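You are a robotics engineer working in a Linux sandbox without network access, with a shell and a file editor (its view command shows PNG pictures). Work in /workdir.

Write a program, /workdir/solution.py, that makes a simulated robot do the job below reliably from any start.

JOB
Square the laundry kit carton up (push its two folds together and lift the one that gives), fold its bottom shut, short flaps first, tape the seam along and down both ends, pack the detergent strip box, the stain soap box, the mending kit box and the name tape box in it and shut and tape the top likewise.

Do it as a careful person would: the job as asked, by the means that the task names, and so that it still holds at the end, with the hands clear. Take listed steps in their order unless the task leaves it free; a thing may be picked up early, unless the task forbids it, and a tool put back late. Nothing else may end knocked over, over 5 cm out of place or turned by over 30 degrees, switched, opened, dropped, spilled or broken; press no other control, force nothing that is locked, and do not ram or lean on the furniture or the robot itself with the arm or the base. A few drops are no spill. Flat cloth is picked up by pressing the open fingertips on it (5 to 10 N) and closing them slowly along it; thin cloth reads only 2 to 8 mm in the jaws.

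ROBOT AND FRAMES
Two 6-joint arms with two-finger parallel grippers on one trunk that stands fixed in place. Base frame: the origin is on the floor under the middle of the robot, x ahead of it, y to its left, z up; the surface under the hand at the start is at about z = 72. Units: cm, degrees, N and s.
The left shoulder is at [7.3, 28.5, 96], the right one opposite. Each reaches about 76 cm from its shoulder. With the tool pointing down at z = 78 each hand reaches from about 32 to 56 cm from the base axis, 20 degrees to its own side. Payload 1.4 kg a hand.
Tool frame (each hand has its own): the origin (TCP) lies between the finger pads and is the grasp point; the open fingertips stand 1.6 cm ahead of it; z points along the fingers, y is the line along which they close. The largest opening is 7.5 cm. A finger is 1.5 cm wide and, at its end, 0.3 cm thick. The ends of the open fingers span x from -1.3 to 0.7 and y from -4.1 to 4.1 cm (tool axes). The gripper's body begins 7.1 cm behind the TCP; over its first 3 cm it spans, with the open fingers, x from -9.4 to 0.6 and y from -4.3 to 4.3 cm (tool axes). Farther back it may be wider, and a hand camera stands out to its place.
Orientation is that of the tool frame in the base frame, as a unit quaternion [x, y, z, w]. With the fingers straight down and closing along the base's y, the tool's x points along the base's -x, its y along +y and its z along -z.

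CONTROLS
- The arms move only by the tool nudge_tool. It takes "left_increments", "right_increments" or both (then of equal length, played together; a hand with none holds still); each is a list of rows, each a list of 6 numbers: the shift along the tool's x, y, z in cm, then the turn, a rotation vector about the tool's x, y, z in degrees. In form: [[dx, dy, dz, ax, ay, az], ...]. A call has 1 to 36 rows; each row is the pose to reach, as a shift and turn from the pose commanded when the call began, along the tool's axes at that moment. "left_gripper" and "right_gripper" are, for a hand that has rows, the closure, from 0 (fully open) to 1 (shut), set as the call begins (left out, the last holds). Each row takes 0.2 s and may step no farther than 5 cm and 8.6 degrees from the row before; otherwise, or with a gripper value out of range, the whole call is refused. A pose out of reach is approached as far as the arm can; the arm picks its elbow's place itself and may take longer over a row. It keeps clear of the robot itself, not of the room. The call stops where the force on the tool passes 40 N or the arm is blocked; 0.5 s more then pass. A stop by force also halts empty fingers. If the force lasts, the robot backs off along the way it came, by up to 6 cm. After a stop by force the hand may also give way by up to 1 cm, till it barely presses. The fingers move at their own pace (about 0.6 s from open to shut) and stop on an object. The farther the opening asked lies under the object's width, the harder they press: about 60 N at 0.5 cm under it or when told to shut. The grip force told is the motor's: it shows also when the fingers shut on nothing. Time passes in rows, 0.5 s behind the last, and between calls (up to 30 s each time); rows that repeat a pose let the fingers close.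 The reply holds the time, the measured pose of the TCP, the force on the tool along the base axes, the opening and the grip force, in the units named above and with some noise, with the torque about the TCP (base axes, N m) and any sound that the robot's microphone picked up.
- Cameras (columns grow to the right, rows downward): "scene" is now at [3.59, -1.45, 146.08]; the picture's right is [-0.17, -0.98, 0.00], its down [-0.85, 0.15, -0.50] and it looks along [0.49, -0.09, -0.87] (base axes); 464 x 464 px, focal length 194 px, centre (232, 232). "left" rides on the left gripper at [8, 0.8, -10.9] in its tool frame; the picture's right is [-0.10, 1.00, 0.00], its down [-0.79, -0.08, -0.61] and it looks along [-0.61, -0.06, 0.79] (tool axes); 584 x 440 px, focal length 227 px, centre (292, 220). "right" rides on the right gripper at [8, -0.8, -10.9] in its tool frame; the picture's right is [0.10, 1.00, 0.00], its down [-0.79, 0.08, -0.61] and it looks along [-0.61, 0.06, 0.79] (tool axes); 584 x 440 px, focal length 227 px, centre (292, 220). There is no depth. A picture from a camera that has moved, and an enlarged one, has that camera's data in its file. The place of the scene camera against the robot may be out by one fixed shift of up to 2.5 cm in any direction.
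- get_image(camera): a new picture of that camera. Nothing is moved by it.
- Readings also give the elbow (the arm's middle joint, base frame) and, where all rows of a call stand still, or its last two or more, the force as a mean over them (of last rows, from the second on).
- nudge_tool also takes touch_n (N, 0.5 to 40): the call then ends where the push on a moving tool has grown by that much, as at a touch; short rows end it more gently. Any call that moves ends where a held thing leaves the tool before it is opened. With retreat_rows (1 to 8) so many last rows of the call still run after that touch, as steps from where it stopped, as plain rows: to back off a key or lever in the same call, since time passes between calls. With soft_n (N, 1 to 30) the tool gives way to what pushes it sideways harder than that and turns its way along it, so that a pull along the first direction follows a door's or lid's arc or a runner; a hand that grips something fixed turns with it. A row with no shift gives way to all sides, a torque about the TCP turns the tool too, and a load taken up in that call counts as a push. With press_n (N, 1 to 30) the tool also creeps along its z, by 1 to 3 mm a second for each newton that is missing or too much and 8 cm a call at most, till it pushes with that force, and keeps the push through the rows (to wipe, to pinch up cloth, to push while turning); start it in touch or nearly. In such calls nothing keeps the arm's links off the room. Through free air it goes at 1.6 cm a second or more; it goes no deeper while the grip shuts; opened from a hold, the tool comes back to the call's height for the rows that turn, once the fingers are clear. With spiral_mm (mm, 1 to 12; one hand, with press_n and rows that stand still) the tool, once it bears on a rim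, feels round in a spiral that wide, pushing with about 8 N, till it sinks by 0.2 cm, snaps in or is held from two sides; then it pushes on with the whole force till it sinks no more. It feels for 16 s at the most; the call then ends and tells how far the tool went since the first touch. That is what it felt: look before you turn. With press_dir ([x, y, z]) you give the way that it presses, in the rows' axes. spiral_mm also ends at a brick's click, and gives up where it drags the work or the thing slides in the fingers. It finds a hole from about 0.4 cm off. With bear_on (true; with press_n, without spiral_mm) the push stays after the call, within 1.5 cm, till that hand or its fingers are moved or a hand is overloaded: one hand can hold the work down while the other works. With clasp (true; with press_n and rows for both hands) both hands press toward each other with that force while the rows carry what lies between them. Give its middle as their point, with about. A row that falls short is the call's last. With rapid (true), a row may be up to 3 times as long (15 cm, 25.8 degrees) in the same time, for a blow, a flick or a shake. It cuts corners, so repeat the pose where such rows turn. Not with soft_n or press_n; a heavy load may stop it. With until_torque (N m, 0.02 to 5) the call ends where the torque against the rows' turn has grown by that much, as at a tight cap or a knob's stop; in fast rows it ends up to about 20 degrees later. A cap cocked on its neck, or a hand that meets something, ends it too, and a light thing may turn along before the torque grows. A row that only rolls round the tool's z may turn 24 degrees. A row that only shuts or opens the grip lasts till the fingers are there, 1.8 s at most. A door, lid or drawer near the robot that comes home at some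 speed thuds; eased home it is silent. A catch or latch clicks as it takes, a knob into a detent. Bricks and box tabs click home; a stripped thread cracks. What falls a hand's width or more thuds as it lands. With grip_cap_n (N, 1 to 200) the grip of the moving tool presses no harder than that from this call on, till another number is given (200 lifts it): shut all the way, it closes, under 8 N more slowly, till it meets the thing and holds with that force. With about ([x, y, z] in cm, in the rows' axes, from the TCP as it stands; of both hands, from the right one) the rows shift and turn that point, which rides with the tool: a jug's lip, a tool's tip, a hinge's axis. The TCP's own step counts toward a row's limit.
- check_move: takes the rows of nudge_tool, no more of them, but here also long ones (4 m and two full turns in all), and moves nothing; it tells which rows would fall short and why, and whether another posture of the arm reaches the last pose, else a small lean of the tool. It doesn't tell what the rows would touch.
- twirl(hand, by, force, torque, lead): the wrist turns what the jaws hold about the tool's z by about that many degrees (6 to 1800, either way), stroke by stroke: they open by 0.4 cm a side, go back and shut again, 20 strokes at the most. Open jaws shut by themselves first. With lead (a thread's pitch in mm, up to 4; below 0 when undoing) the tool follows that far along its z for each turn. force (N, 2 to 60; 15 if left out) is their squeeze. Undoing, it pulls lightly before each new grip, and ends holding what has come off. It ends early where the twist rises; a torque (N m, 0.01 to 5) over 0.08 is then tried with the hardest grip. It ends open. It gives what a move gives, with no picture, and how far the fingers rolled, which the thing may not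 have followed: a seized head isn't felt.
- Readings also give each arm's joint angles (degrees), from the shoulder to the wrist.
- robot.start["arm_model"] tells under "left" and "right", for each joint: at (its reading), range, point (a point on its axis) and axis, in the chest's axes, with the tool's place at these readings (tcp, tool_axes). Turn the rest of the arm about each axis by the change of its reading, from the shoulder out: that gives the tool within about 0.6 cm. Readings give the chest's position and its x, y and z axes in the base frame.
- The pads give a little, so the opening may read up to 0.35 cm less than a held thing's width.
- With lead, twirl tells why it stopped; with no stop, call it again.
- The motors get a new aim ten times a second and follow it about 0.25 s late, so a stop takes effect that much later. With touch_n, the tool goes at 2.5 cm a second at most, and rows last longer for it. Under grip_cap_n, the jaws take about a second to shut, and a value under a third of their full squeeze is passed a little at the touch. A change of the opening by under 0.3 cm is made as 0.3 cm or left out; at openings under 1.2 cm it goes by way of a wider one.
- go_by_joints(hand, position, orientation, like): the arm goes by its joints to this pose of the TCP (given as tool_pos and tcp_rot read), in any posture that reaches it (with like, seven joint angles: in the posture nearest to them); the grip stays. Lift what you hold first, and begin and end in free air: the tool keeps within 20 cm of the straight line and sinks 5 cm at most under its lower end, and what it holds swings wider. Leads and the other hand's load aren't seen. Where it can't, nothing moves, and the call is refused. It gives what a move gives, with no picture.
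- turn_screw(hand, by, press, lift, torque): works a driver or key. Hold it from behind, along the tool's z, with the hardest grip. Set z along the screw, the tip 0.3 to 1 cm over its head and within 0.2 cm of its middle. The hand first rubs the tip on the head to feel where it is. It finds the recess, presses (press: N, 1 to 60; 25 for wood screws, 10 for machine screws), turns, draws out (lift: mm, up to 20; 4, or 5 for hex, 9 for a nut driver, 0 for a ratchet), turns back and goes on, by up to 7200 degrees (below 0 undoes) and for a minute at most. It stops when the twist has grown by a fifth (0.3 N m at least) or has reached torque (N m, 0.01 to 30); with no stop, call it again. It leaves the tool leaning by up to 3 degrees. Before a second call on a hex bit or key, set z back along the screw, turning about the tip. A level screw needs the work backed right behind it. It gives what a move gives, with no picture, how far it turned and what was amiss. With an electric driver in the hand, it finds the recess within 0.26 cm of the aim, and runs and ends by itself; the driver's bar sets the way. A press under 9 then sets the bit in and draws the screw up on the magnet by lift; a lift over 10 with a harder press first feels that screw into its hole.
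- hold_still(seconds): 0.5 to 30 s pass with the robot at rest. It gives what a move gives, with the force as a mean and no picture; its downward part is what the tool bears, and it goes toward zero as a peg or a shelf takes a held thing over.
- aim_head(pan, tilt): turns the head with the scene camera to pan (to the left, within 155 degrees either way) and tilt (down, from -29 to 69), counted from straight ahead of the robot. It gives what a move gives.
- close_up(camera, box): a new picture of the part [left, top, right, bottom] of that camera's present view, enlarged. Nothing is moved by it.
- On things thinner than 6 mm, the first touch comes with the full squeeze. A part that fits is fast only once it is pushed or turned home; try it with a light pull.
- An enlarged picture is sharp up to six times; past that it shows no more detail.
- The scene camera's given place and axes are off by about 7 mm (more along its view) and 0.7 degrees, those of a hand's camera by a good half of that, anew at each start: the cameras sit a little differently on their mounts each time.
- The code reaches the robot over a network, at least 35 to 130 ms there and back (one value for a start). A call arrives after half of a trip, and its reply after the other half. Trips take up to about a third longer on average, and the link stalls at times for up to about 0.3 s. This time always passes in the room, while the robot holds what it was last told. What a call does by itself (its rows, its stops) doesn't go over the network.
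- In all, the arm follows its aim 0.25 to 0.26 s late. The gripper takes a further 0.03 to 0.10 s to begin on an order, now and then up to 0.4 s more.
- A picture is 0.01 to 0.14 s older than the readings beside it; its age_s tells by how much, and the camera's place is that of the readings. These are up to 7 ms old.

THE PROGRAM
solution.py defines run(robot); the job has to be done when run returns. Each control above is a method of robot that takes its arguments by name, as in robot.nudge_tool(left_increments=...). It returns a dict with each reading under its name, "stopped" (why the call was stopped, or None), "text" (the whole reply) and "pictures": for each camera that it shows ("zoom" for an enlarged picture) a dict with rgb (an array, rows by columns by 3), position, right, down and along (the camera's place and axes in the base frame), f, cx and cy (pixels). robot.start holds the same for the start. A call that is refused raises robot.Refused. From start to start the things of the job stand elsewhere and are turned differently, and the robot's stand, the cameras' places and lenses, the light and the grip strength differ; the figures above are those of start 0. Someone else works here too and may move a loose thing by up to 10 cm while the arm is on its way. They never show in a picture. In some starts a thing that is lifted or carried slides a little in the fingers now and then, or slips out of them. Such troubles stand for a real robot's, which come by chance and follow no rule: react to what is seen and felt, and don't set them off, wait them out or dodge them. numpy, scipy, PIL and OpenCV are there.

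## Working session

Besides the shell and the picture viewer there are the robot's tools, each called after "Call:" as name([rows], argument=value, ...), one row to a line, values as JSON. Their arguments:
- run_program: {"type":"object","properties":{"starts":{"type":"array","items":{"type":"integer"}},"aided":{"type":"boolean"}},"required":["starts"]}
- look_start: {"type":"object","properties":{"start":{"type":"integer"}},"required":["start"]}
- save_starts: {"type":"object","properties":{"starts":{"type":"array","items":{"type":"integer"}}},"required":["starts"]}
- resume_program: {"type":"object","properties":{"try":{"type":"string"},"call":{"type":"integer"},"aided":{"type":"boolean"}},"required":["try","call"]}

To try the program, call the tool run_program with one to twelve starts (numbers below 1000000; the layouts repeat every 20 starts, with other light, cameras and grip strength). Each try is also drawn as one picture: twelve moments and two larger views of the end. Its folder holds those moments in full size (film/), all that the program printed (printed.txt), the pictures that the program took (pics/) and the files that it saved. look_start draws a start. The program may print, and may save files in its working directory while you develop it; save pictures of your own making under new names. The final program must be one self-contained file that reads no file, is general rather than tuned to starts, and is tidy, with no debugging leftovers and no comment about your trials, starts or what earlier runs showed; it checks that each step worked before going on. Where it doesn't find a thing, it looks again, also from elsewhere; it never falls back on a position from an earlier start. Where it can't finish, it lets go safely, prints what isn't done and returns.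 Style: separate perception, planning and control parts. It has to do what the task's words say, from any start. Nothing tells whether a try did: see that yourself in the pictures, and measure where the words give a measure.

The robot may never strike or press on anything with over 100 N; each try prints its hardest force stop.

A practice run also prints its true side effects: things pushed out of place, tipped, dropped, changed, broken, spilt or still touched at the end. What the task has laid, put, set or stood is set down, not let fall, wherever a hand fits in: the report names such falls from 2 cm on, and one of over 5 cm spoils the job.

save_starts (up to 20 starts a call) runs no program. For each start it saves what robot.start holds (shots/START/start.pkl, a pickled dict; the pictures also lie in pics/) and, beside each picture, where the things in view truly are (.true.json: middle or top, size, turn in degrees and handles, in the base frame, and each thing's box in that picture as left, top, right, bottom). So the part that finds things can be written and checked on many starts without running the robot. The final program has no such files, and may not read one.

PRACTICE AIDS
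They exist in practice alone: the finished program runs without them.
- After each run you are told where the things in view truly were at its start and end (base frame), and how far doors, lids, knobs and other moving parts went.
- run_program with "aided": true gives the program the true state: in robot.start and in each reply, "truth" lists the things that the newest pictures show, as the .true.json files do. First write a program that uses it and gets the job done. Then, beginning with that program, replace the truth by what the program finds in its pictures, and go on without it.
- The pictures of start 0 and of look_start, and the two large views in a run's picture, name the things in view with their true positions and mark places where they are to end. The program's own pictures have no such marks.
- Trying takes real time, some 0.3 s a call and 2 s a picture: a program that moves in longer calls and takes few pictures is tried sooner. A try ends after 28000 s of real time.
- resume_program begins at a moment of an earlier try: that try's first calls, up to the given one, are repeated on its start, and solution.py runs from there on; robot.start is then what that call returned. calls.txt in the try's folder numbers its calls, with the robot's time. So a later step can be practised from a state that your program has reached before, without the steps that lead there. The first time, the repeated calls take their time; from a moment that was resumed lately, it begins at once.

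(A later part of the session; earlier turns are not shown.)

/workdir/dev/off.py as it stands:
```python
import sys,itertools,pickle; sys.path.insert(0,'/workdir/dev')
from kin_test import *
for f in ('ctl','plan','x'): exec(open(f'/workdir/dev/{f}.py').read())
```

View /workdir/v/m.png

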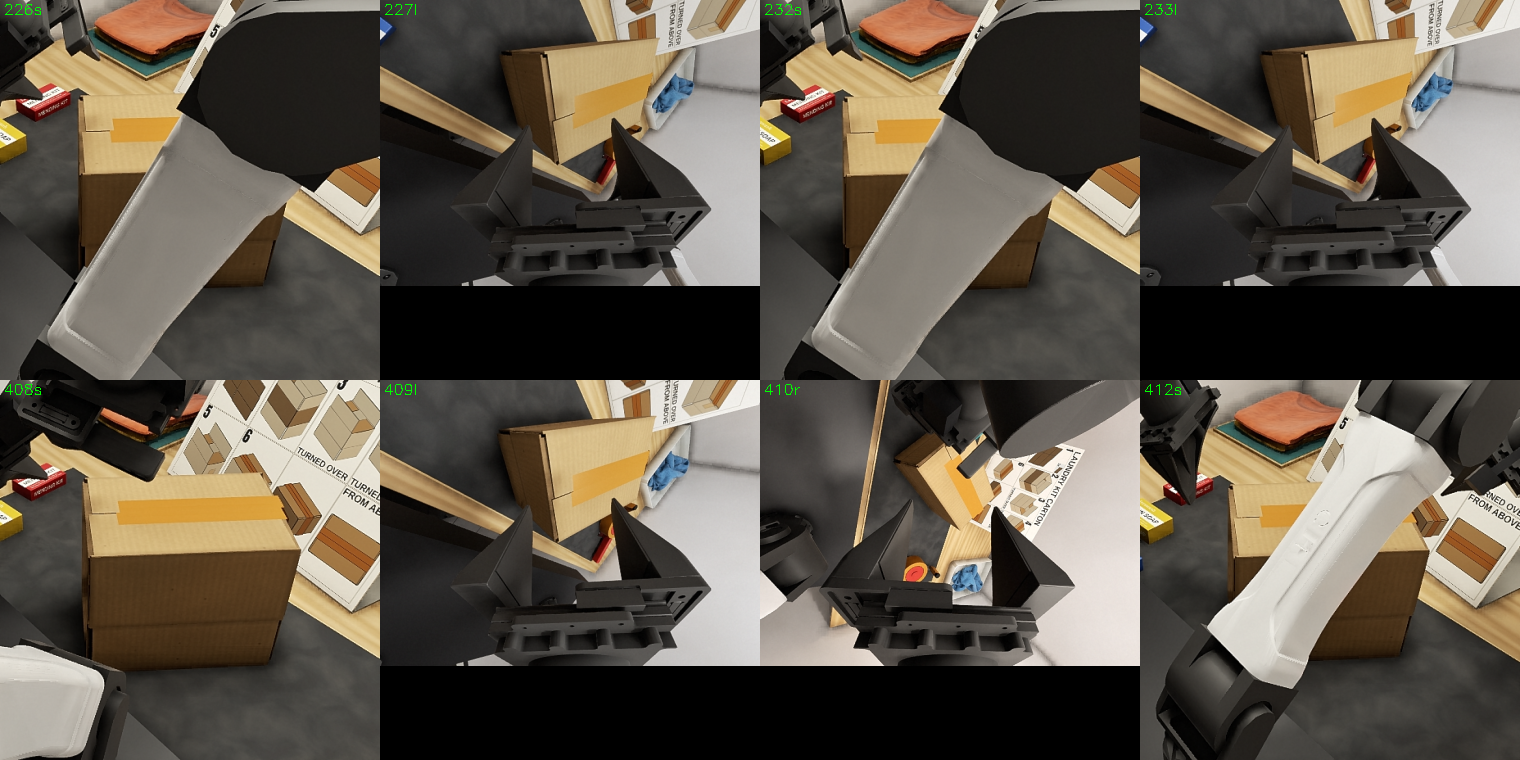

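```bash
cd /workdir && cat lib/f_cell.py; cat off.py sh.py
```

```text
# ======================================================================================
# The work cell: where things are, looking at them and moving among them
# ======================================================================================

class Cell(Rig):
    """The robot together with what it knows of its surroundings."""

    def __init__(self, robot):
        super().__init__(robot)
        self.board, self.carton, self.gun, self.packets = None, None, None, {}
        self.margin, self.upsets = 4.0, 0
        self.scene_error = np.zeros(6)
        self.lenses = {'scene': View(robot.start['pictures']['scene'])}
        for side, arm in self.arms.items():
            far_off = shifted(arm.pose, 200 * Z)
            own = limbs(arm.balls() + [0, 0, 200, 0])[:3]
            self.lenses[side] = View(robot.start['pictures'][side], own, far_off @ arm.mount)

    # ---- planning

    def loose(self, but=()):
        return [thing for thing in (self.carton, self.gun, *self.packets.values())
                if thing is not None and not any(thing is skipped for skipped in but)]

    def obstacles(self, but=()):
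        return fences(self.board.foot, self.margin) + [
            Cluster(placed(thing.foot, Gun.BALLS)) if isinstance(thing, Gun) else Block(*thing.bounds())
            for thing in self.loose(but)]

    def ranked(self, side, options, way, opening=0.0, but=(), touch=(), avoid=(), load=None):
        arm, chance = self.arms[side], np.random.default_rng(self.upsets)
        options = [(cost + 0.5 * self.upsets * chance.uniform(), choice) for cost, choice in options]
        return choose(arm.kin, options, way, opening, self.obstacles(but) + list(avoid), touch, arm.load if load is None else load)

    def plan(self, side, options, way, least=-0.5, **limits):
        """The option for which the poses `way(*option)` leave one arm the most room."""
        _, left, choice, _ = self.ranked(side, options, way, **limits)[0]
        if left < least:
            raise Failed(f'the {side} arm has no room for its next move')
        return choice

    def rank_both(self, left, right, opening=0.0, **limits):
        """The room left and the best options for two arms at once; each is given as (options, way)."""
        ranked = [self.ranked(side, *task, opening=opening, **limits) for side, task in (('left', left), ('right', right))]
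        return choose_pair([self.left.kin, self.right.kin], ranked, opening)

    def plan_both(self, left, right, least=-0.5, **limits):
        left, *choices = self.rank_both(left, right, **limits)
        if left < least:
            raise Failed('the arms have no room for their next move')
        return choices

    # ---- moving

    def go(self, side, goal, opening=None, but=(), **options):
        """Take one hand to a pose through free air."""
        arm = self.arms[side]
        opening = opening if arm.load is None else None
        width = arm.width if opening is None else max(opening, arm.width)
        for _ in range(4):
            self.settle(side)
            start, end = arm.kin.solve(arm.aim), arm.kin.solve(goal)
            if arm.kin.margin(end) < -3:
                raise Failed(f'the {side} hand cannot reach where it is needed')
            avoid = self.obstacles(but) + [Block(self.board.foot, [60, 60, 0.01]), Cluster(self.other(side).balls())]
            postures, left = route(arm.kin, arm.q if np.isnan(start).any() else start, end, width, avoid, arm.load)
            needed = arm.kin.balls(np.linspace(arm.q, end, 5), width, arm.load)
            if (left < 0.5 or avoid[-1].distance(needed[-1]) < 1) and self.make_way(self.other(side).side, needed):
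                continue
            why = self.follow(side, postures, goal, grip=None if opening is None else {side: opening}, **options)
            if not why:
                return
            if 'other' not in why or not self.make_way(self.other(side).side, needed, 10):
                if self.move(**{side: shifted(arm.pose, 3 * Z)}, speed=8):
                    self.get_free(side)
        raise Upset(f'the {side} arm is blocked')

    def get_free(self, side):
        """Take an arm that cannot go on to a near posture with more room."""
        arm = self.arms[side]
        q = arm.q + np.random.default_rng(self.upsets).normal(size=(600, 6)) * [8, 8, 10, 12, 14, 10]
        free = room(arm.kin, q, arm.width, self.obstacles() + [Cluster(self.other(side).balls())], load=arm.load)
        sinking = np.maximum(arm.pose[2, 3] - arm.kin.forward(q)[:, 2, 3], 0)
        for i in np.argsort(0.03 * np.abs(q - arm.q).sum(1) + sinking - np.minimum(free, 4))[:6]:
            if self.jump(side, arm.kin.forward(q[i])):
                return

    def go_both(self, left, right, opening=None, **options):
        """Take both hands to their poses, together if the straight ways are free."""
        goals = {'left': left, 'right': right}
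        for side in goals:
            self.settle(side)
        ways = {side: np.linspace(arm.kin.solve(arm.aim), arm.kin.solve(goals[side]), 24) for side, arm in self.arms.items()}
        balls = {side: arm.kin.balls(ways[side], OPEN, arm.load) for side, arm in self.arms.items()}
        rooms = [room(arm.kin, ways[side], OPEN, self.obstacles(), load=arm.load) for side, arm in self.arms.items()]
        if all(r.min() > min(2.5, r[0] - 0.3, r[-1] - 0.3) for r in rooms + [apart(balls['left'], balls['right']) - 1]):
            n = max(2, int(max(np.abs(way[-1] - way[0]).max() for way in ways.values()) / 5.5) + 2)
            rows = {side: list(arm.kin.forward(np.linspace(ways[side][0], ways[side][-1], n)[1:-1])) + [goals[side]]
                    for side, arm in self.arms.items()}
            grip = {side: opening for side, arm in self.arms.items() if opening is not None and arm.load is None}
            if not self.move(**rows, **{'speed': 22, 'spin': 42, 'grip': grip, **options}):
                return
        first = max(self.arms, key=lambda side: apart(balls[side][-1], self.other(side).balls()))
        for side in (first, self.other(first).side):
            self.go(side, goals[side], opening, **options)

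    def make_way(self, side, balls, wanted=5.0):
        """Move an idle arm off the space that the other one needs; True if it moved."""
        arm, needed = self.arms[side], Cluster(np.reshape(balls, (-1, 4)))
        if arm.busy or needed.distance(arm.balls()) > wanted - 1:
            return False
        self.settle(side)
        chance = np.random.default_rng(2)
        q = chance.uniform([-60, -45, 50, 10, 55, -60], [60, 30, 135, 78, 125, 60], (1500, 6))
        q[:, 0] += arm.kin.STRAIGHT[0] + 20 * arm.way * -arm.kin.signs[0]
        avoid = self.obstacles() + [Cluster(self.other(side).balls())]
        free = room(arm.kin, q, arm.width, avoid, load=arm.load)
        able = (free > 2) & (np.abs(arm.kin.solve(arm.kin.forward(q)) - q).max(1) < 1) & (arm.kin.forward(q)[:, 2, 3] < 125)
        q, free = q[able], free[able]
        if not len(q):
            return False
        merit = np.minimum(needed.distance(arm.kin.balls(q, arm.width, arm.load)), wanted + 2) + np.minimum(free, 4)
        best = q[np.argmax(merit - 0.02 * np.abs(q - arm.q).sum(1))]
        return not self.follow(side, route(arm.kin, arm.q, best, arm.width, avoid, arm.load)[0], arm.kin.forward(best))

    # ---- looking

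    def view_of(self, camera, picture):
        robot = []
        for side, arm in self.arms.items():
            balls = arm.balls()
            robot += limbs(balls)[:3 if side == camera else None] + ([] if arm.load is None else [balls[-len(arm.load):]])
        if camera == 'scene':
            view = View(picture, robot, corrected(camera_pose(picture), self.scene_error))
        else:
            view = View(picture, robot, self.arms[camera].pose @ self.arms[camera].mount)
            view.posture = self.arms[camera].q
        view.camera = camera
        return view

    def view(self, camera):
        return self.view_of(camera, self.call('get_image', camera=camera)['pictures'][camera])

    def overview(self, points, spare=6.0):
        """The part of the scene camera's picture round some points, enlarged; None if they lie outside it."""
        lens = self.lenses['scene']
        pixels = lens.project(points, corrected(lens.T, self.scene_error))
        low, high = pixels.min(0), pixels.max(0)
        half = min(max((high - low).max() / 2 + spare * lens.scale(points.mean(0)), 45), lens.size.min() / 2)
        middle = np.clip((low + high) / 2, half, lens.size - half)
        if np.abs(middle - (low + high) / 2).max() > half:
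            return None
        box = [int(n) for n in (*(middle - half), *(middle + half))]
        return self.view_of('scene', self.call('close_up', camera='scene', box=box)['pictures']['zoom'])

    def glance(self, shape, spare=6.0):
        """Views of a shape from where the cameras are now."""
        views, (T, half) = [self.overview(shape.corners(), spare)], shape.bounds()
        points = apply(T, np.vstack([CORNERS, 0.5 * CORNERS]) * half)
        for side, arm in self.arms.items():
            lens = self.lenses[side]
            if lens.look_up(lens.clear, lens.project(points, arm.pose @ arm.mount)).mean() > 0.25:
                views.append(self.view(side))
        return [view for view in views if view is not None]

    def vantage(self, side, points, unlike=(), avoid=(), **where):
        """A pose from which a hand sees the points, near its present one and unlike the given postures."""
        arm = self.arms[side]
        q, merit = vantages(arm.kin, arm.mount, self.lenses[side], points, self.obstacles() + list(avoid), **where)
        if not len(q):
            return None
        merit -= 0.004 * np.abs(q - arm.q).sum(1)
        for taken in unlike:
            merit -= 4 * np.exp(-np.sum(((q - taken) / [22, 30, 30, 30, 22, 45]) ** 2, 1))
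        return arm.kin.forward(q[np.argmax(merit)])

    def look_from(self, side, points, **where):
        other = self.other(side)
        T = self.vantage(side, points, avoid=[Cluster(other.balls() + [0, 0, 0, 1])], **where)
        if T is None:
            self.make_way(other.side, np.column_stack([points + 15 * Z, np.full(len(points), 10)]))
            T = self.vantage(side, points, avoid=[Cluster(other.balls())], **where)
        if T is not None:
            self.go(side, T, OPEN, hold=2)
        return self.view(side)

    def back_off(self, shape, elsewhere=False):
        """Take both hands to where they see a shape and do not hide it from the scene camera."""
        T, half = shape.bounds()
        points, eye = apply(T, CORNERS * (half + [2, 2, 0])), self.lenses['scene'].T[:3, 3]
        sight = Cluster(np.array([[*(T[:3, 3] * (1 - s) + eye * s), 9 * (1 - s)] for s in np.linspace(0.15, 0.8, 8)]))
        goals, avoid = {}, [sight]
        for side in ('right', 'left'):
            arm = self.arms[side]
            goal = self.vantage(side, points, [arm.q] * elsewhere, avoid, near=30, far=52, steep=45)
            goals[side] = arm.aim if goal is None else goal
            avoid.append(Cluster(arm.kin.balls(arm.kin.solve(goals[side]), OPEN) + [0, 0, 0, 1]))
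        self.go_both(**goals, hold=2)
        if min(self.left.width, self.right.width) < OPEN - 0.5:
            self.move(self.left.aim, self.right.aim, grip={side: OPEN for side, arm in self.arms.items() if arm.load is None}, hold=2)

    def watch(self, shape, elsewhere=False):
        self.back_off(shape, elsewhere)
        return self.glance(shape, 10)

    def confirm(self, thing):
        """Look once more just before touching a thing, in case someone has moved it."""
        views, others = self.glance(thing, 12), self.loose([thing])
        here = quality(thing, views, 0.7, others)
        if here < 0.75:
            found = search(search(thing, views, 11, 25, thing.SPACING * 1.3, others=others)[0], views, 1.5, 6, 0.5, others=others)[0]
            there = quality(found, views, 0.7, others)
            print('  confirm', thing.name, round(here, 2), round(there, 2), np.round(gap(found.foot, thing.foot), 1), len(views))
            if gap(found.foot, thing.foot)[0] > 2 and there > max(here + 0.12, 0.5):
                thing.values.update(found.values)
                raise Upset(f'the {thing.name} has been moved')

    def patch(self, x, y, half_x, half_y, height=0.0):
        """Points over a part of the board."""
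        return apply(self.board.foot, [[x + i * half_x, y + j * half_y, height] for i in (-1, 0, 1) for j in (-1, 0, 1)])

    def find_carton(self, expected, span=5.0, turn=12.0, instead=(), **doubts):
        """Look at the carton, from more places if need be, and fit it as expected or in another stance; returns the views."""
        self.carton, views, guesses = expected, [], [expected, *instead]
        if expected.limp:
            guesses[1:1], doubts = [expected.changed(spread=spread) for spread in (100, 112)], {**doubts, 'spread': 6}
        for attempt in range(3):
            views += self.watch(expected, elsewhere=attempt > 0)
            fits = []
            for guess in guesses:
                fits.append(fitted(guess, views, span + 5 * attempt, turn + 15 * attempt, self.loose([expected]), **doubts))
                if fits[-1][1] > 0.72:
                    break
            found, rating = max(fits, key=lambda fit: fit[1])
            if rating > 0.5:
                self.carton = found
                return views
        raise Failed('the carton is not seen as it should be')

    # ---- the first survey

    def survey(self):
        """Find the board and the things on it, and calibrate the arms and cameras on them."""
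        views = [self.view_of(camera, picture) for camera, picture in self.robot.start['pictures'].items()]
        carton = search(Carton(36, -12, 70, 'lying', spread=2), views, (22, 16), 50, 3, 2.5)[0]
        carton = search(carton, views, 4, 8, 1.5, 2)[0]
        board = search(Board(carton['x'], carton['y'], carton['yaw'] - 90), views, (8, 0), 24, 2, 2, [carton])[0]
        self.board, self.carton = board, Carton(carton['x'], carton['y'], carton['yaw'], 'stilts')
        self.gun = Gun(*apply(board.foot, [3, -33, 0])[:2], board['yaw'])
        views = []
        for side, places in (('right', ((0, 0, 14, 20), (0, 0, 12, 18), (0, 6, 14, 18), (0, -8, 14, 16), (0, -26, 15, 18))),
                             ('left', ((0, 0, 14, 20), (0, 0, 12, 18), (0, -3, 14, 18), (0, 12, 14, 16), (2, 30, 16, 16)))):
            for place in places:
                if side == 'right' and not views:
                    self.make_way('left', np.column_stack([self.patch(-6, -6, 8, 10, 25), np.full(9, 8)]))
                taken = [view.posture for view in views if view.camera == side]
                views.append(self.look_from(side, self.patch(*place), unlike=taken, near=28, far=48))
        self.board, self.carton = self.calibrate(board, carton, views)
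        self.margin = 0.0
        self.back_off(self.carton)
        self.calibrate_scene()
        self.gun = None
        views.append(self.view('scene'))
        self.gun = self.find(Gun(*apply(self.board.foot, [3, -30, 0])[:2], self.board['yaw']), 'right', (12, 14), 45, views)
        for name in Packet.KINDS:
            guess = Packet(*apply(self.board.foot, [3, 30, 0])[:2], self.board['yaw'], name)
            self.packets[name] = self.find(guess, 'left', (22, 18), 90, views[-3:])

    def find(self, guess, side, span, turn, views):
        """Find a thing in some views or, failing that, in fresh ones of one hand."""
        others = [thing for thing in self.loose() if thing.COLOURS != guess.COLOURS]
        found, best = guess, 0.0
        for attempt in range(4):
            fit, rating = fitted(guess, views, span, turn, others)
            if rating > best:
                found, best = fit, rating
            if best > 0.5 or (attempt and best > 0.35):
                return found
            wide = guess.foot @ pose(p=[0, 0, 1]), np.append(np.broadcast_to(span, 2) * 0.7, 1)
            points = apply(wide[0], CORNERS * wide[1]) if attempt % 2 or best < 0.2 else found.corners()
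            taken = [view.posture for view in views if view.camera == side]
            views = views[-2:] + [self.look_from(side, points, unlike=taken, near=24, far=44)]
        raise Failed(f'the {guess.name} is not found')

    def calibrate(self, board, carton, views):
        """Fit the joints' offsets, the cameras' mounts, the board and the carton to many views at once."""
        place = dict(x=5, y=5, yaw=8)
        spreads = np.tile([1.2, 1.5, 1.5, 3, 2, 2, 0.25, 0.25, 0.25, 0.3, 0.3, 0.3], 2)
        for _ in range(2):
            carton = search(carton, views, 12, 20, 2, 2)[0]
        board = search(board, views, (6, 8), 10, 1.5, 2, [carton])[0]
        for slack, reaches in ((4, (24, 20, 16, 12, 9, 6, 4)), (1, (12, 8, 6, 4, 3)), (1, (5, 3, 2, 2))):
            if slack == 1:
                aside = apply(inv(board.foot), carton.foot[:3, 3])[1]
                centred = dict(zip('xy', apply(board.foot, [0, aside, 0])))
                board = search(board.changed(**centred), views, (0, 5), 0, 0.5, 0.5, [carton])[0]
            for view in views:
                points, axes, _ = self.arms[view.camera].kin.chain(view.posture)
                view.coupling = np.zeros((6, 24))
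                own = view.coupling[:, :12] if view.camera == 'left' else view.coupling[:, 12:]
                own[:3, :6], own[3:, :6] = np.radians(np.cross(axes, view.T[:3, 3] - points)).T, axes.T
                own[:3, 6:9] = own[3:, 9:] = view.T[:3, :3]
                view.doubt = np.array([0.1, 0.1, 0.1, 0.25, 0.25, 0.25]) * slack
            (board, carton), common, _ = refine([board, carton], [place, place], views, reaches, common=spreads)
            for arm, own in zip((self.left, self.right), common.reshape(2, 12)):
                arm.calibrate(own[:6], pose(spun(own[9:]), own[6:9]))
                for view in views:
                    if view.camera == arm.side:
                        view.posture = view.posture + own[:6]
                        view.T = arm.kin.forward(view.posture) @ arm.mount
            spreads = spreads * 0.4
        for view in views:
            view.doubt = View.DOUBT
        return board, carton

    def calibrate_scene(self):
        """Find how far the scene camera is off, from where it sees the board and the flat carton."""
        view = self.overview(self.carton.corners(), 25)
        seen = search(search(self.carton, [view], 6, 4, 1.2, 1.5)[0], [view], 1.2, 2, 0.4, 0.8)[0]
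        guess = np.append(self.carton.foot[:3, 3] - seen.foot[:3, 3], [0, 0, 0])
        view.doubt = np.array([1.5, 1.5, 1.5, 0.7, 0.7, 0.7])
        self.scene_error = refine([self.board, self.carton], [{}, {}], [view], (10, 8, 6, 4, 3, 2), errors=guess)[2][0]
import pickle,sys,glob,json,time,os
for f in ('a_','b_','c_','d_','e_','f_'): exec(open(glob.glob(f'/workdir/lib/{f}*.py')[0]).read())
np.set_printoptions(precision=2,suppress=True,linewidth=170)
_d=pickle.load(open('/workdir/shots/1/start.pkl','rb'))
K={s:Kinematics(_d['arm_model'][s],np.array(_d['chest position'])) for s in ('left','right')}
def load(name):
    d=pickle.load(open(name+'.pkl','rb')); d['pic']['rgb']=cv2.imread(name+'.png')[...,::-1]
    v=View(d['pic'],(),d['T']); v.clear=np.unpackbits(d['clear'])[:v.clear.size].reshape(v.clear.shape); v.d=d; v.camera=d['cam']; v.posture=d['posture']; return v
def draw(v,shapes,T=None,scale=1):
    im=v.rgb.copy(); im[v.clear==0]=im[v.clear==0]//2+np.array([60,0,60],np.uint8); old=v.T
    im=cv2.resize(im,None,fx=scale,fy=scale,interpolation=cv2.INTER_CUBIC)
    if T is not None: v.T=T
    for i,s in enumerate(shapes):
        l=Outline(s,v,shapes[:i]+shapes[i+1:])
        for p in l.pixels: cv2.circle(im,tuple(int(x) for x in ((p+.5)*scale-.5)*16),20,(0,255,0),-1,cv2.LINE_AA,4)
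    v.T=old; return im
def sheet(ims,cols,out='/workdir/v/m.png'):
    h=max(i.shape[0] for i in ims); w=max(i.shape[1] for i in ims); M=np.zeros((h*((len(ims)+cols-1)//cols),w*cols,3),np.uint8)
    for j,i in enumerate(ims): M[h*(j//cols):h*(j//cols)+i.shape[0],w*(j%cols):w*(j%cols)+i.shape[1]]=i
    cv2.imwrite(out,M[...,::-1])
import sys,cv2,numpy as np,glob
d=sys.argv[1]; d=glob.glob(f'/workdir/runs/{d}*')[0]; cols=int(sys.argv[2]); w=int(sys.argv[3])
ims=[]
for n in sys.argv[4:]:
    for f in sorted(glob.glob(f'{d}/v{n}*.png')):
        im=cv2.imread(f); im=cv2.resize(im,(w,int(w*im.shape[0]/im.shape[1])),interpolation=cv2.INTER_AREA); cv2.putText(im,f[-8:-4],(3,14),0,.5,(0,255,0),1); ims.append(im)
h=max(i.shape[0] for i in ims); M=np.zeros((h*((len(ims)+cols-1)//cols),w*cols,3),np.uint8)
for j,i in enumerate(ims): M[h*(j//cols):h*(j//cols)+i.shape[0],w*(j%cols):w*(j%cols)+i.shape[1]]=i
cv2.imwrite('/workdir/v/m.png',M)
```

```bash
cd /workdir && cat lib/dbg.py | head -150; grep -n "taped" runs/119_start3[247]*/log.txt
```

```text
# ---- development aids (not part of the final program)
import pickle, time
np.set_printoptions(precision=2, suppress=True, linewidth=170)
_call, _play = Rig.call, Rig.play
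Rig.n = 0; Rig.VERBOSE = False
def call(self, name, **kw):
    self.n += 1
    r = _call(self, name, **kw)
    self.truth = {t['name'].replace('laundry kit carton', 'c'): t for t in r.get('truth') or []} or getattr(self, 'truth', {})
    return r
def play(self, rows, grip, options):
    for side, way in rows.items():
        k = self.arms[side].kin; q = k.solve(np.array(way)); m = k.margin(q)
        if m.min() < 1.1: print('!! limit', side, q[m.argmin()].round())
    why = _play(self, rows, grip, options)
    if self.VERBOSE or (why and 'touch_n' not in options):
        s = f"#{self.n}"
        for side in rows:
            a = self.arms[side]
            F = inv(getattr(self, 'ref', np.eye(4))); pt = TIP; f = lambda v: ','.join(f'{x:.1f}' for x in v)
            s += f" {side[0].upper()} p={f(apply(F @ a.pose, pt))} c={f(apply(F @ a.aim, pt))} F={','.join(f'{x:.0f}' for x in F[:3, :3] @ a.force)}" + (f" w={a.width}" if a.width > .1 else '')
        s += ''.join(f" {n.split()[1][0].upper()}{n.split()[2][0]}={t['now']:.0f}" for n, t in sorted(self.truth.items()) if 'now' in t and (n == 'c left wall' and abs(t['now'] - 90) > 3 or n.endswith('flap') and abs(t['now'] - self.__dict__.setdefault('was', {}).get(n, 0)) > 3 and not self.was.update({n: t['now']})))
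        C = true_frame(self) if getattr(self, 'body', 0) else None
        if C is not None and self.body == 2: s += f" C={f(apply(F, C[:3, 3])[:2])}/{wrapped(heading(F[:3, :3] @ C[:3, 1]), 180):.0f}" + (f" tilt={math.degrees(math.acos(min(1, abs(C[2, 0])))):.0f}" if abs(C[2, 0]) < .999 else '')
        elif C is not None: s += f" C={f(C[:3, 3])} top={f(C[:3, 0])} tilt={math.degrees(math.asin(np.clip(C[2, 0], -1, 1))):.0f} seam={wrapped(heading(C[:3, 1]), 180):.0f}/{math.degrees(math.asin(np.clip(C[2, 1], -1, 1))):.0f}"
        print(s, self.reply.get('heard', ''), ('STOP ' + why[8:70] + ''.join(f' q={self.arms[s].q.round()}' for s in rows if 'meet' in why)) if why else '')
    return why
Rig.call, Rig.play = call, play
_view_of = Cell.view_of
def view_of(self, camera, picture):
    v = _view_of(self, camera, picture); v.n = self.n
    name = f'v{self.n:03d}{camera[0]}'
    cv2.imwrite(name + '.png', v.rgb[..., ::-1])
    pickle.dump(dict(pic={k: x for k, x in picture.items() if k != 'rgb'}, T=v.T, clear=np.packbits(v.clear), cam=camera, truth=getattr(self, 'truth', {}), board=self.board and self.board.values,
                     carton=self.carton and (self.carton.values, self.carton.stance), posture=getattr(v, 'posture', None), tag=getattr(self, 'tag', '')), open(name + '.pkl', 'wb'))
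    return v
Cell.view_of = view_of
SKIP = ('steps', 'robot', 'lenses', 'reply', 'saved')
def flat(o):
    if isinstance(o, (Shape, Arm, Kinematics)): return ('obj', type(o).__name__, flat(o.__dict__))
    if isinstance(o, dict): return {k: flat(v) for k, v in o.items()}
    return o
def unflat(o):
    if isinstance(o, tuple) and len(o) == 3 and isinstance(o[0], str) and o[0] == 'obj':
        x = object.__new__(globals()[o[1]]); x.__dict__.update(unflat(o[2])); return x
    if isinstance(o, dict): return {k: unflat(v) for k, v in o.items()}
    return o
def mark(self, tag=''):
    self.saved = getattr(self, 'saved', {})
    self.saved[self.n] = pickle.dumps(flat({k: v for k, v in self.__dict__.items() if k not in SKIP + ('left', 'right')}))
    pickle.dump(self.saved, open('state.pkl', 'wb'))
def resumed(cls, robot, run='', at=None):
    import glob, os
    best = []
    for f in [f for f in sorted(glob.glob(f'/workdir/runs/{run}*/state.pkl'))[::-1] if int(f.split('/')[3].split('_')[0]) >= 75][:200]:
        for n, b in pickle.load(open(f, 'rb')).items():
            if at and n != at: continue
            arms = pickle.loads(b)['arms']
            best.append((round(sum(np.abs(a[2]['q'] - a[2]['offsets'] - np.array(robot.start[s + '_joint angles'])[Kinematics.USED]).sum() for s, a in arms.items()), 1), len(best), os.path.dirname(f), n))
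    miss, _, d, n = min(best); print('resumed', d[-11:], n, miss)
    class R: start = pickle.load(open(f"/workdir/shots/{int(d.split('start')[1]) % 40}/start.pkl", 'rb'))
    g = cls(R); g.robot = robot; g.saved = pickle.load(open(d + '/state.pkl', 'rb'))
    g.__dict__.update(unflat(pickle.loads(g.saved[n]))); g.left, g.right = g.arms['left'], g.arms['right']
    for a in g.arms.values(): a.kin.range[2, 0] = Kinematics.STRETCHED + a.offsets[2]; [a.__dict__.setdefault(k, None) for k in ('astray', 'held', 'hold')]
    for k, v in g.packets.items(): g.packets[k] = Packet(v['x'], v['y'], v['yaw'], k)
    if 'left_tool_pos' in robot.start: g.reply = robot.start
    g.upsets = 0
    if miss > 3:
        for a in g.arms.values(): a.read(robot.start); a.astray = True
    return g
Cell.mark = mark
def true_frame(g):
    loc = {'front': [0, 0, -7.67], 'back': [0, 0, 7.67], 'left': [0, 11.15, 0], 'right': [0, -11.15, 0]}
    a, b = [], []
    for n, t in g.truth.items():
        w = n.split()
        if n == 'c': a.append(loc['front']); b.append(t['centre'])
        elif w[0] == 'c' and w[-1] == 'wall': a.append(loc[w[1]]); b.append(t['centre'])
        elif w[0] == 'c' and w[-1] == 'flap':
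            h = (5.05 if w[1] in ('front', 'back') else 4.65) * (1 if w[2] == 'top' else -1)
            a.append(np.add(loc[w[1]], [h, 0, 0])); b.append(t['pivot'])
    if len(a) < 3 or abs(g.truth.get('c left wall', {'now': 90})['now'] - 90) > 20: return None
    a, b = np.array(a, float), np.array(b, float)
    R = Rotation.align_vectors(b - b.mean(0), a - a.mean(0))[0].as_matrix()
    return pose(R, b.mean(0) - R @ a.mean(0))
def show(g, tag=''):
    C = true_frame(g); s = f"#{g.n} {g.reply['t']:.0f}s {tag}"
    if C is not None: s += f" {C[0, 3]:.0f},{C[1, 3]:.0f},{C[2, 3]:.0f}/{wrapped(heading(C[:3, 1]), 180):.0f}"
    for n, t in sorted(g.truth.items()):
        w = n.split()
        if 'now' in t and (n == 'c left wall' or (w[-1] == 'flap' and abs(t['now']) > 1.5)):
            if abs(t['now'] - g.__dict__.setdefault('shown', {}).get(n, 0)) > 2.5: s += f" {w[1][0].upper()}{w[2][0]}={t['now']:.0f}"; g.shown[n] = t['now']
    if g.carton: s += f" | {g.carton['x']:.0f},{g.carton['y']:.0f}/{wrapped(g.carton['yaw'], 180):.0f} " + ','.join(f'{g.carton[k]:.0f}' for k in ('spread',) + Carton.UPPER)
    s += ' ' + ' '.join(sorted({w for h in g.heard for w in re.findall('rip|snap|thud|crack|click', h)})); g.heard = []
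    print(s)
Cell.show = show
_fitted = fitted
def fitted(shape, views, *a, **k):
    r = _fitted(shape, views, *a, **k)
    if r[1] < 0.55 or Rig.VERBOSE: print('  fit', getattr(shape, 'name', type(shape).__name__)[:6], round(r[1], 2), len(views), getattr(shape, 'up', ''))
    return r
_ranked, _choose_pair = Cell.ranked, choose_pair
def plan(self, side, options, way, least=-0.5, **limits):
    _, left, choice, _ = self.ranked(side, options, way, **limits)[0]
    if left < 1 or Rig.VERBOSE: print('  plan', way.__qualname__.split('.')[1], side, round(left, 1), choice)
    if left < least: raise Failed(f'the {side} arm has no room for its next move')
    return choice
def choose_pair(*a, **k):
    r = _choose_pair(*a, **k)
    if r[0] < 1 or Rig.VERBOSE: print('  pair', round(r[0], 1), r[1:])
    return r
Cell.plan = plan
def steps(g, *names):
    for name in names:
        try: (getattr(g, name) if isinstance(name, str) else name)()
        except Failed as e: print('FAILED', e); g.show(); return False
        g.show(name if isinstance(name, str) else ''); g.mark()
    return True
_move = Rig.move
Rig.SPLIT = False
def move(self, left=None, right=None, **k):
    n = max(len(w) if isinstance(w, list) else 1 for w in (left, right))
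    if not Rig.SPLIT or n == 1 or k.get('spin') == 42: return _move(self, left, right, **k)
    for i in range(n):
        why = _move(self, *(w[min(i, len(w) - 1)] if isinstance(w, list) else w for w in (left, right)), **{**k, 'hold': k.get('hold', 0) * (i == n - 1)})
        if why: return why
Rig.move = move

_persist = Job.persist
def persist(self, step, *a):
    n = self.n
    try: return _persist(self, step, *a)
    finally:
      if self.n > max(n, getattr(self, 'last_shown', 0)) or step is self.steps[0][1]:
        self.n > getattr(self, 'last_shown', 0) and self.show(getattr(step, '__name__', '')[:6]); self.last_shown = self.n; self.left_steps = len(self.steps) - (step is self.steps[0][1]); self.mark()
Job.persist = persist
def go_on(robot, left=None, run='', at=None):
    g = resumed(Job, robot, run, at); g.steps = g.steps[-(left or g.left_steps):]
    return g
def logged(fn, n=2):
    import builtins
    log = open('log.txt', 'w'); say = builtins.print; last = []
    def quiet(*a, **k):
        say(*a, file=log, flush=True); last.append(' '.join(map(str, a))[:150])
    globals()['print'] = quiet
    try: fn()
    finally: say('\n'.join(last[-n:]))
runs/119_start32/log.txt:17:  taped True 0.67
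runs/119_start32/log.txt:26:  taped True 0.67
runs/119_start32/log.txt:34:  taped True 0.75
runs/119_start32/log.txt:42:  taped True 0.75
runs/119_start32/log.txt:50:  taped True 1.0
runs/119_start32/log.txt:60:  taped True 0.42
runs/119_start32/log.txt:68:  taped True 1.0
runs/119_start32/log.txt:130:  taped True 0.58
runs/119_start32/log.txt:140:  taped True 0.67
runs/119_start32/log.txt:149:  taped True 0.58
runs/119_start32/log.txt:159:  taped True 1.0
runs/119_start32/log.txt:174:  taped True 0.58
runs/119_start32/log.txt:184:  taped True 1.0
runs/119_start34/log.txt:14:  taped True 1.0
runs/119_start34/log.txt:26:  taped False 0.67
runs/119_start34/log.txt:33:  taped True 1.0
runs/119_start34/log.txt:80:  taped True 1.0
runs/119_start34/log.txt:98:  taped True 1.0
runs/119_start37/log.txt:16:  taped True 1.0
runs/119_start37/log.txt:26:  taped True 1.0
runs/119_start37/log.txt:71:  taped True 1.0
runs/119_start37/log.txt:84:  taped True 1.0
```

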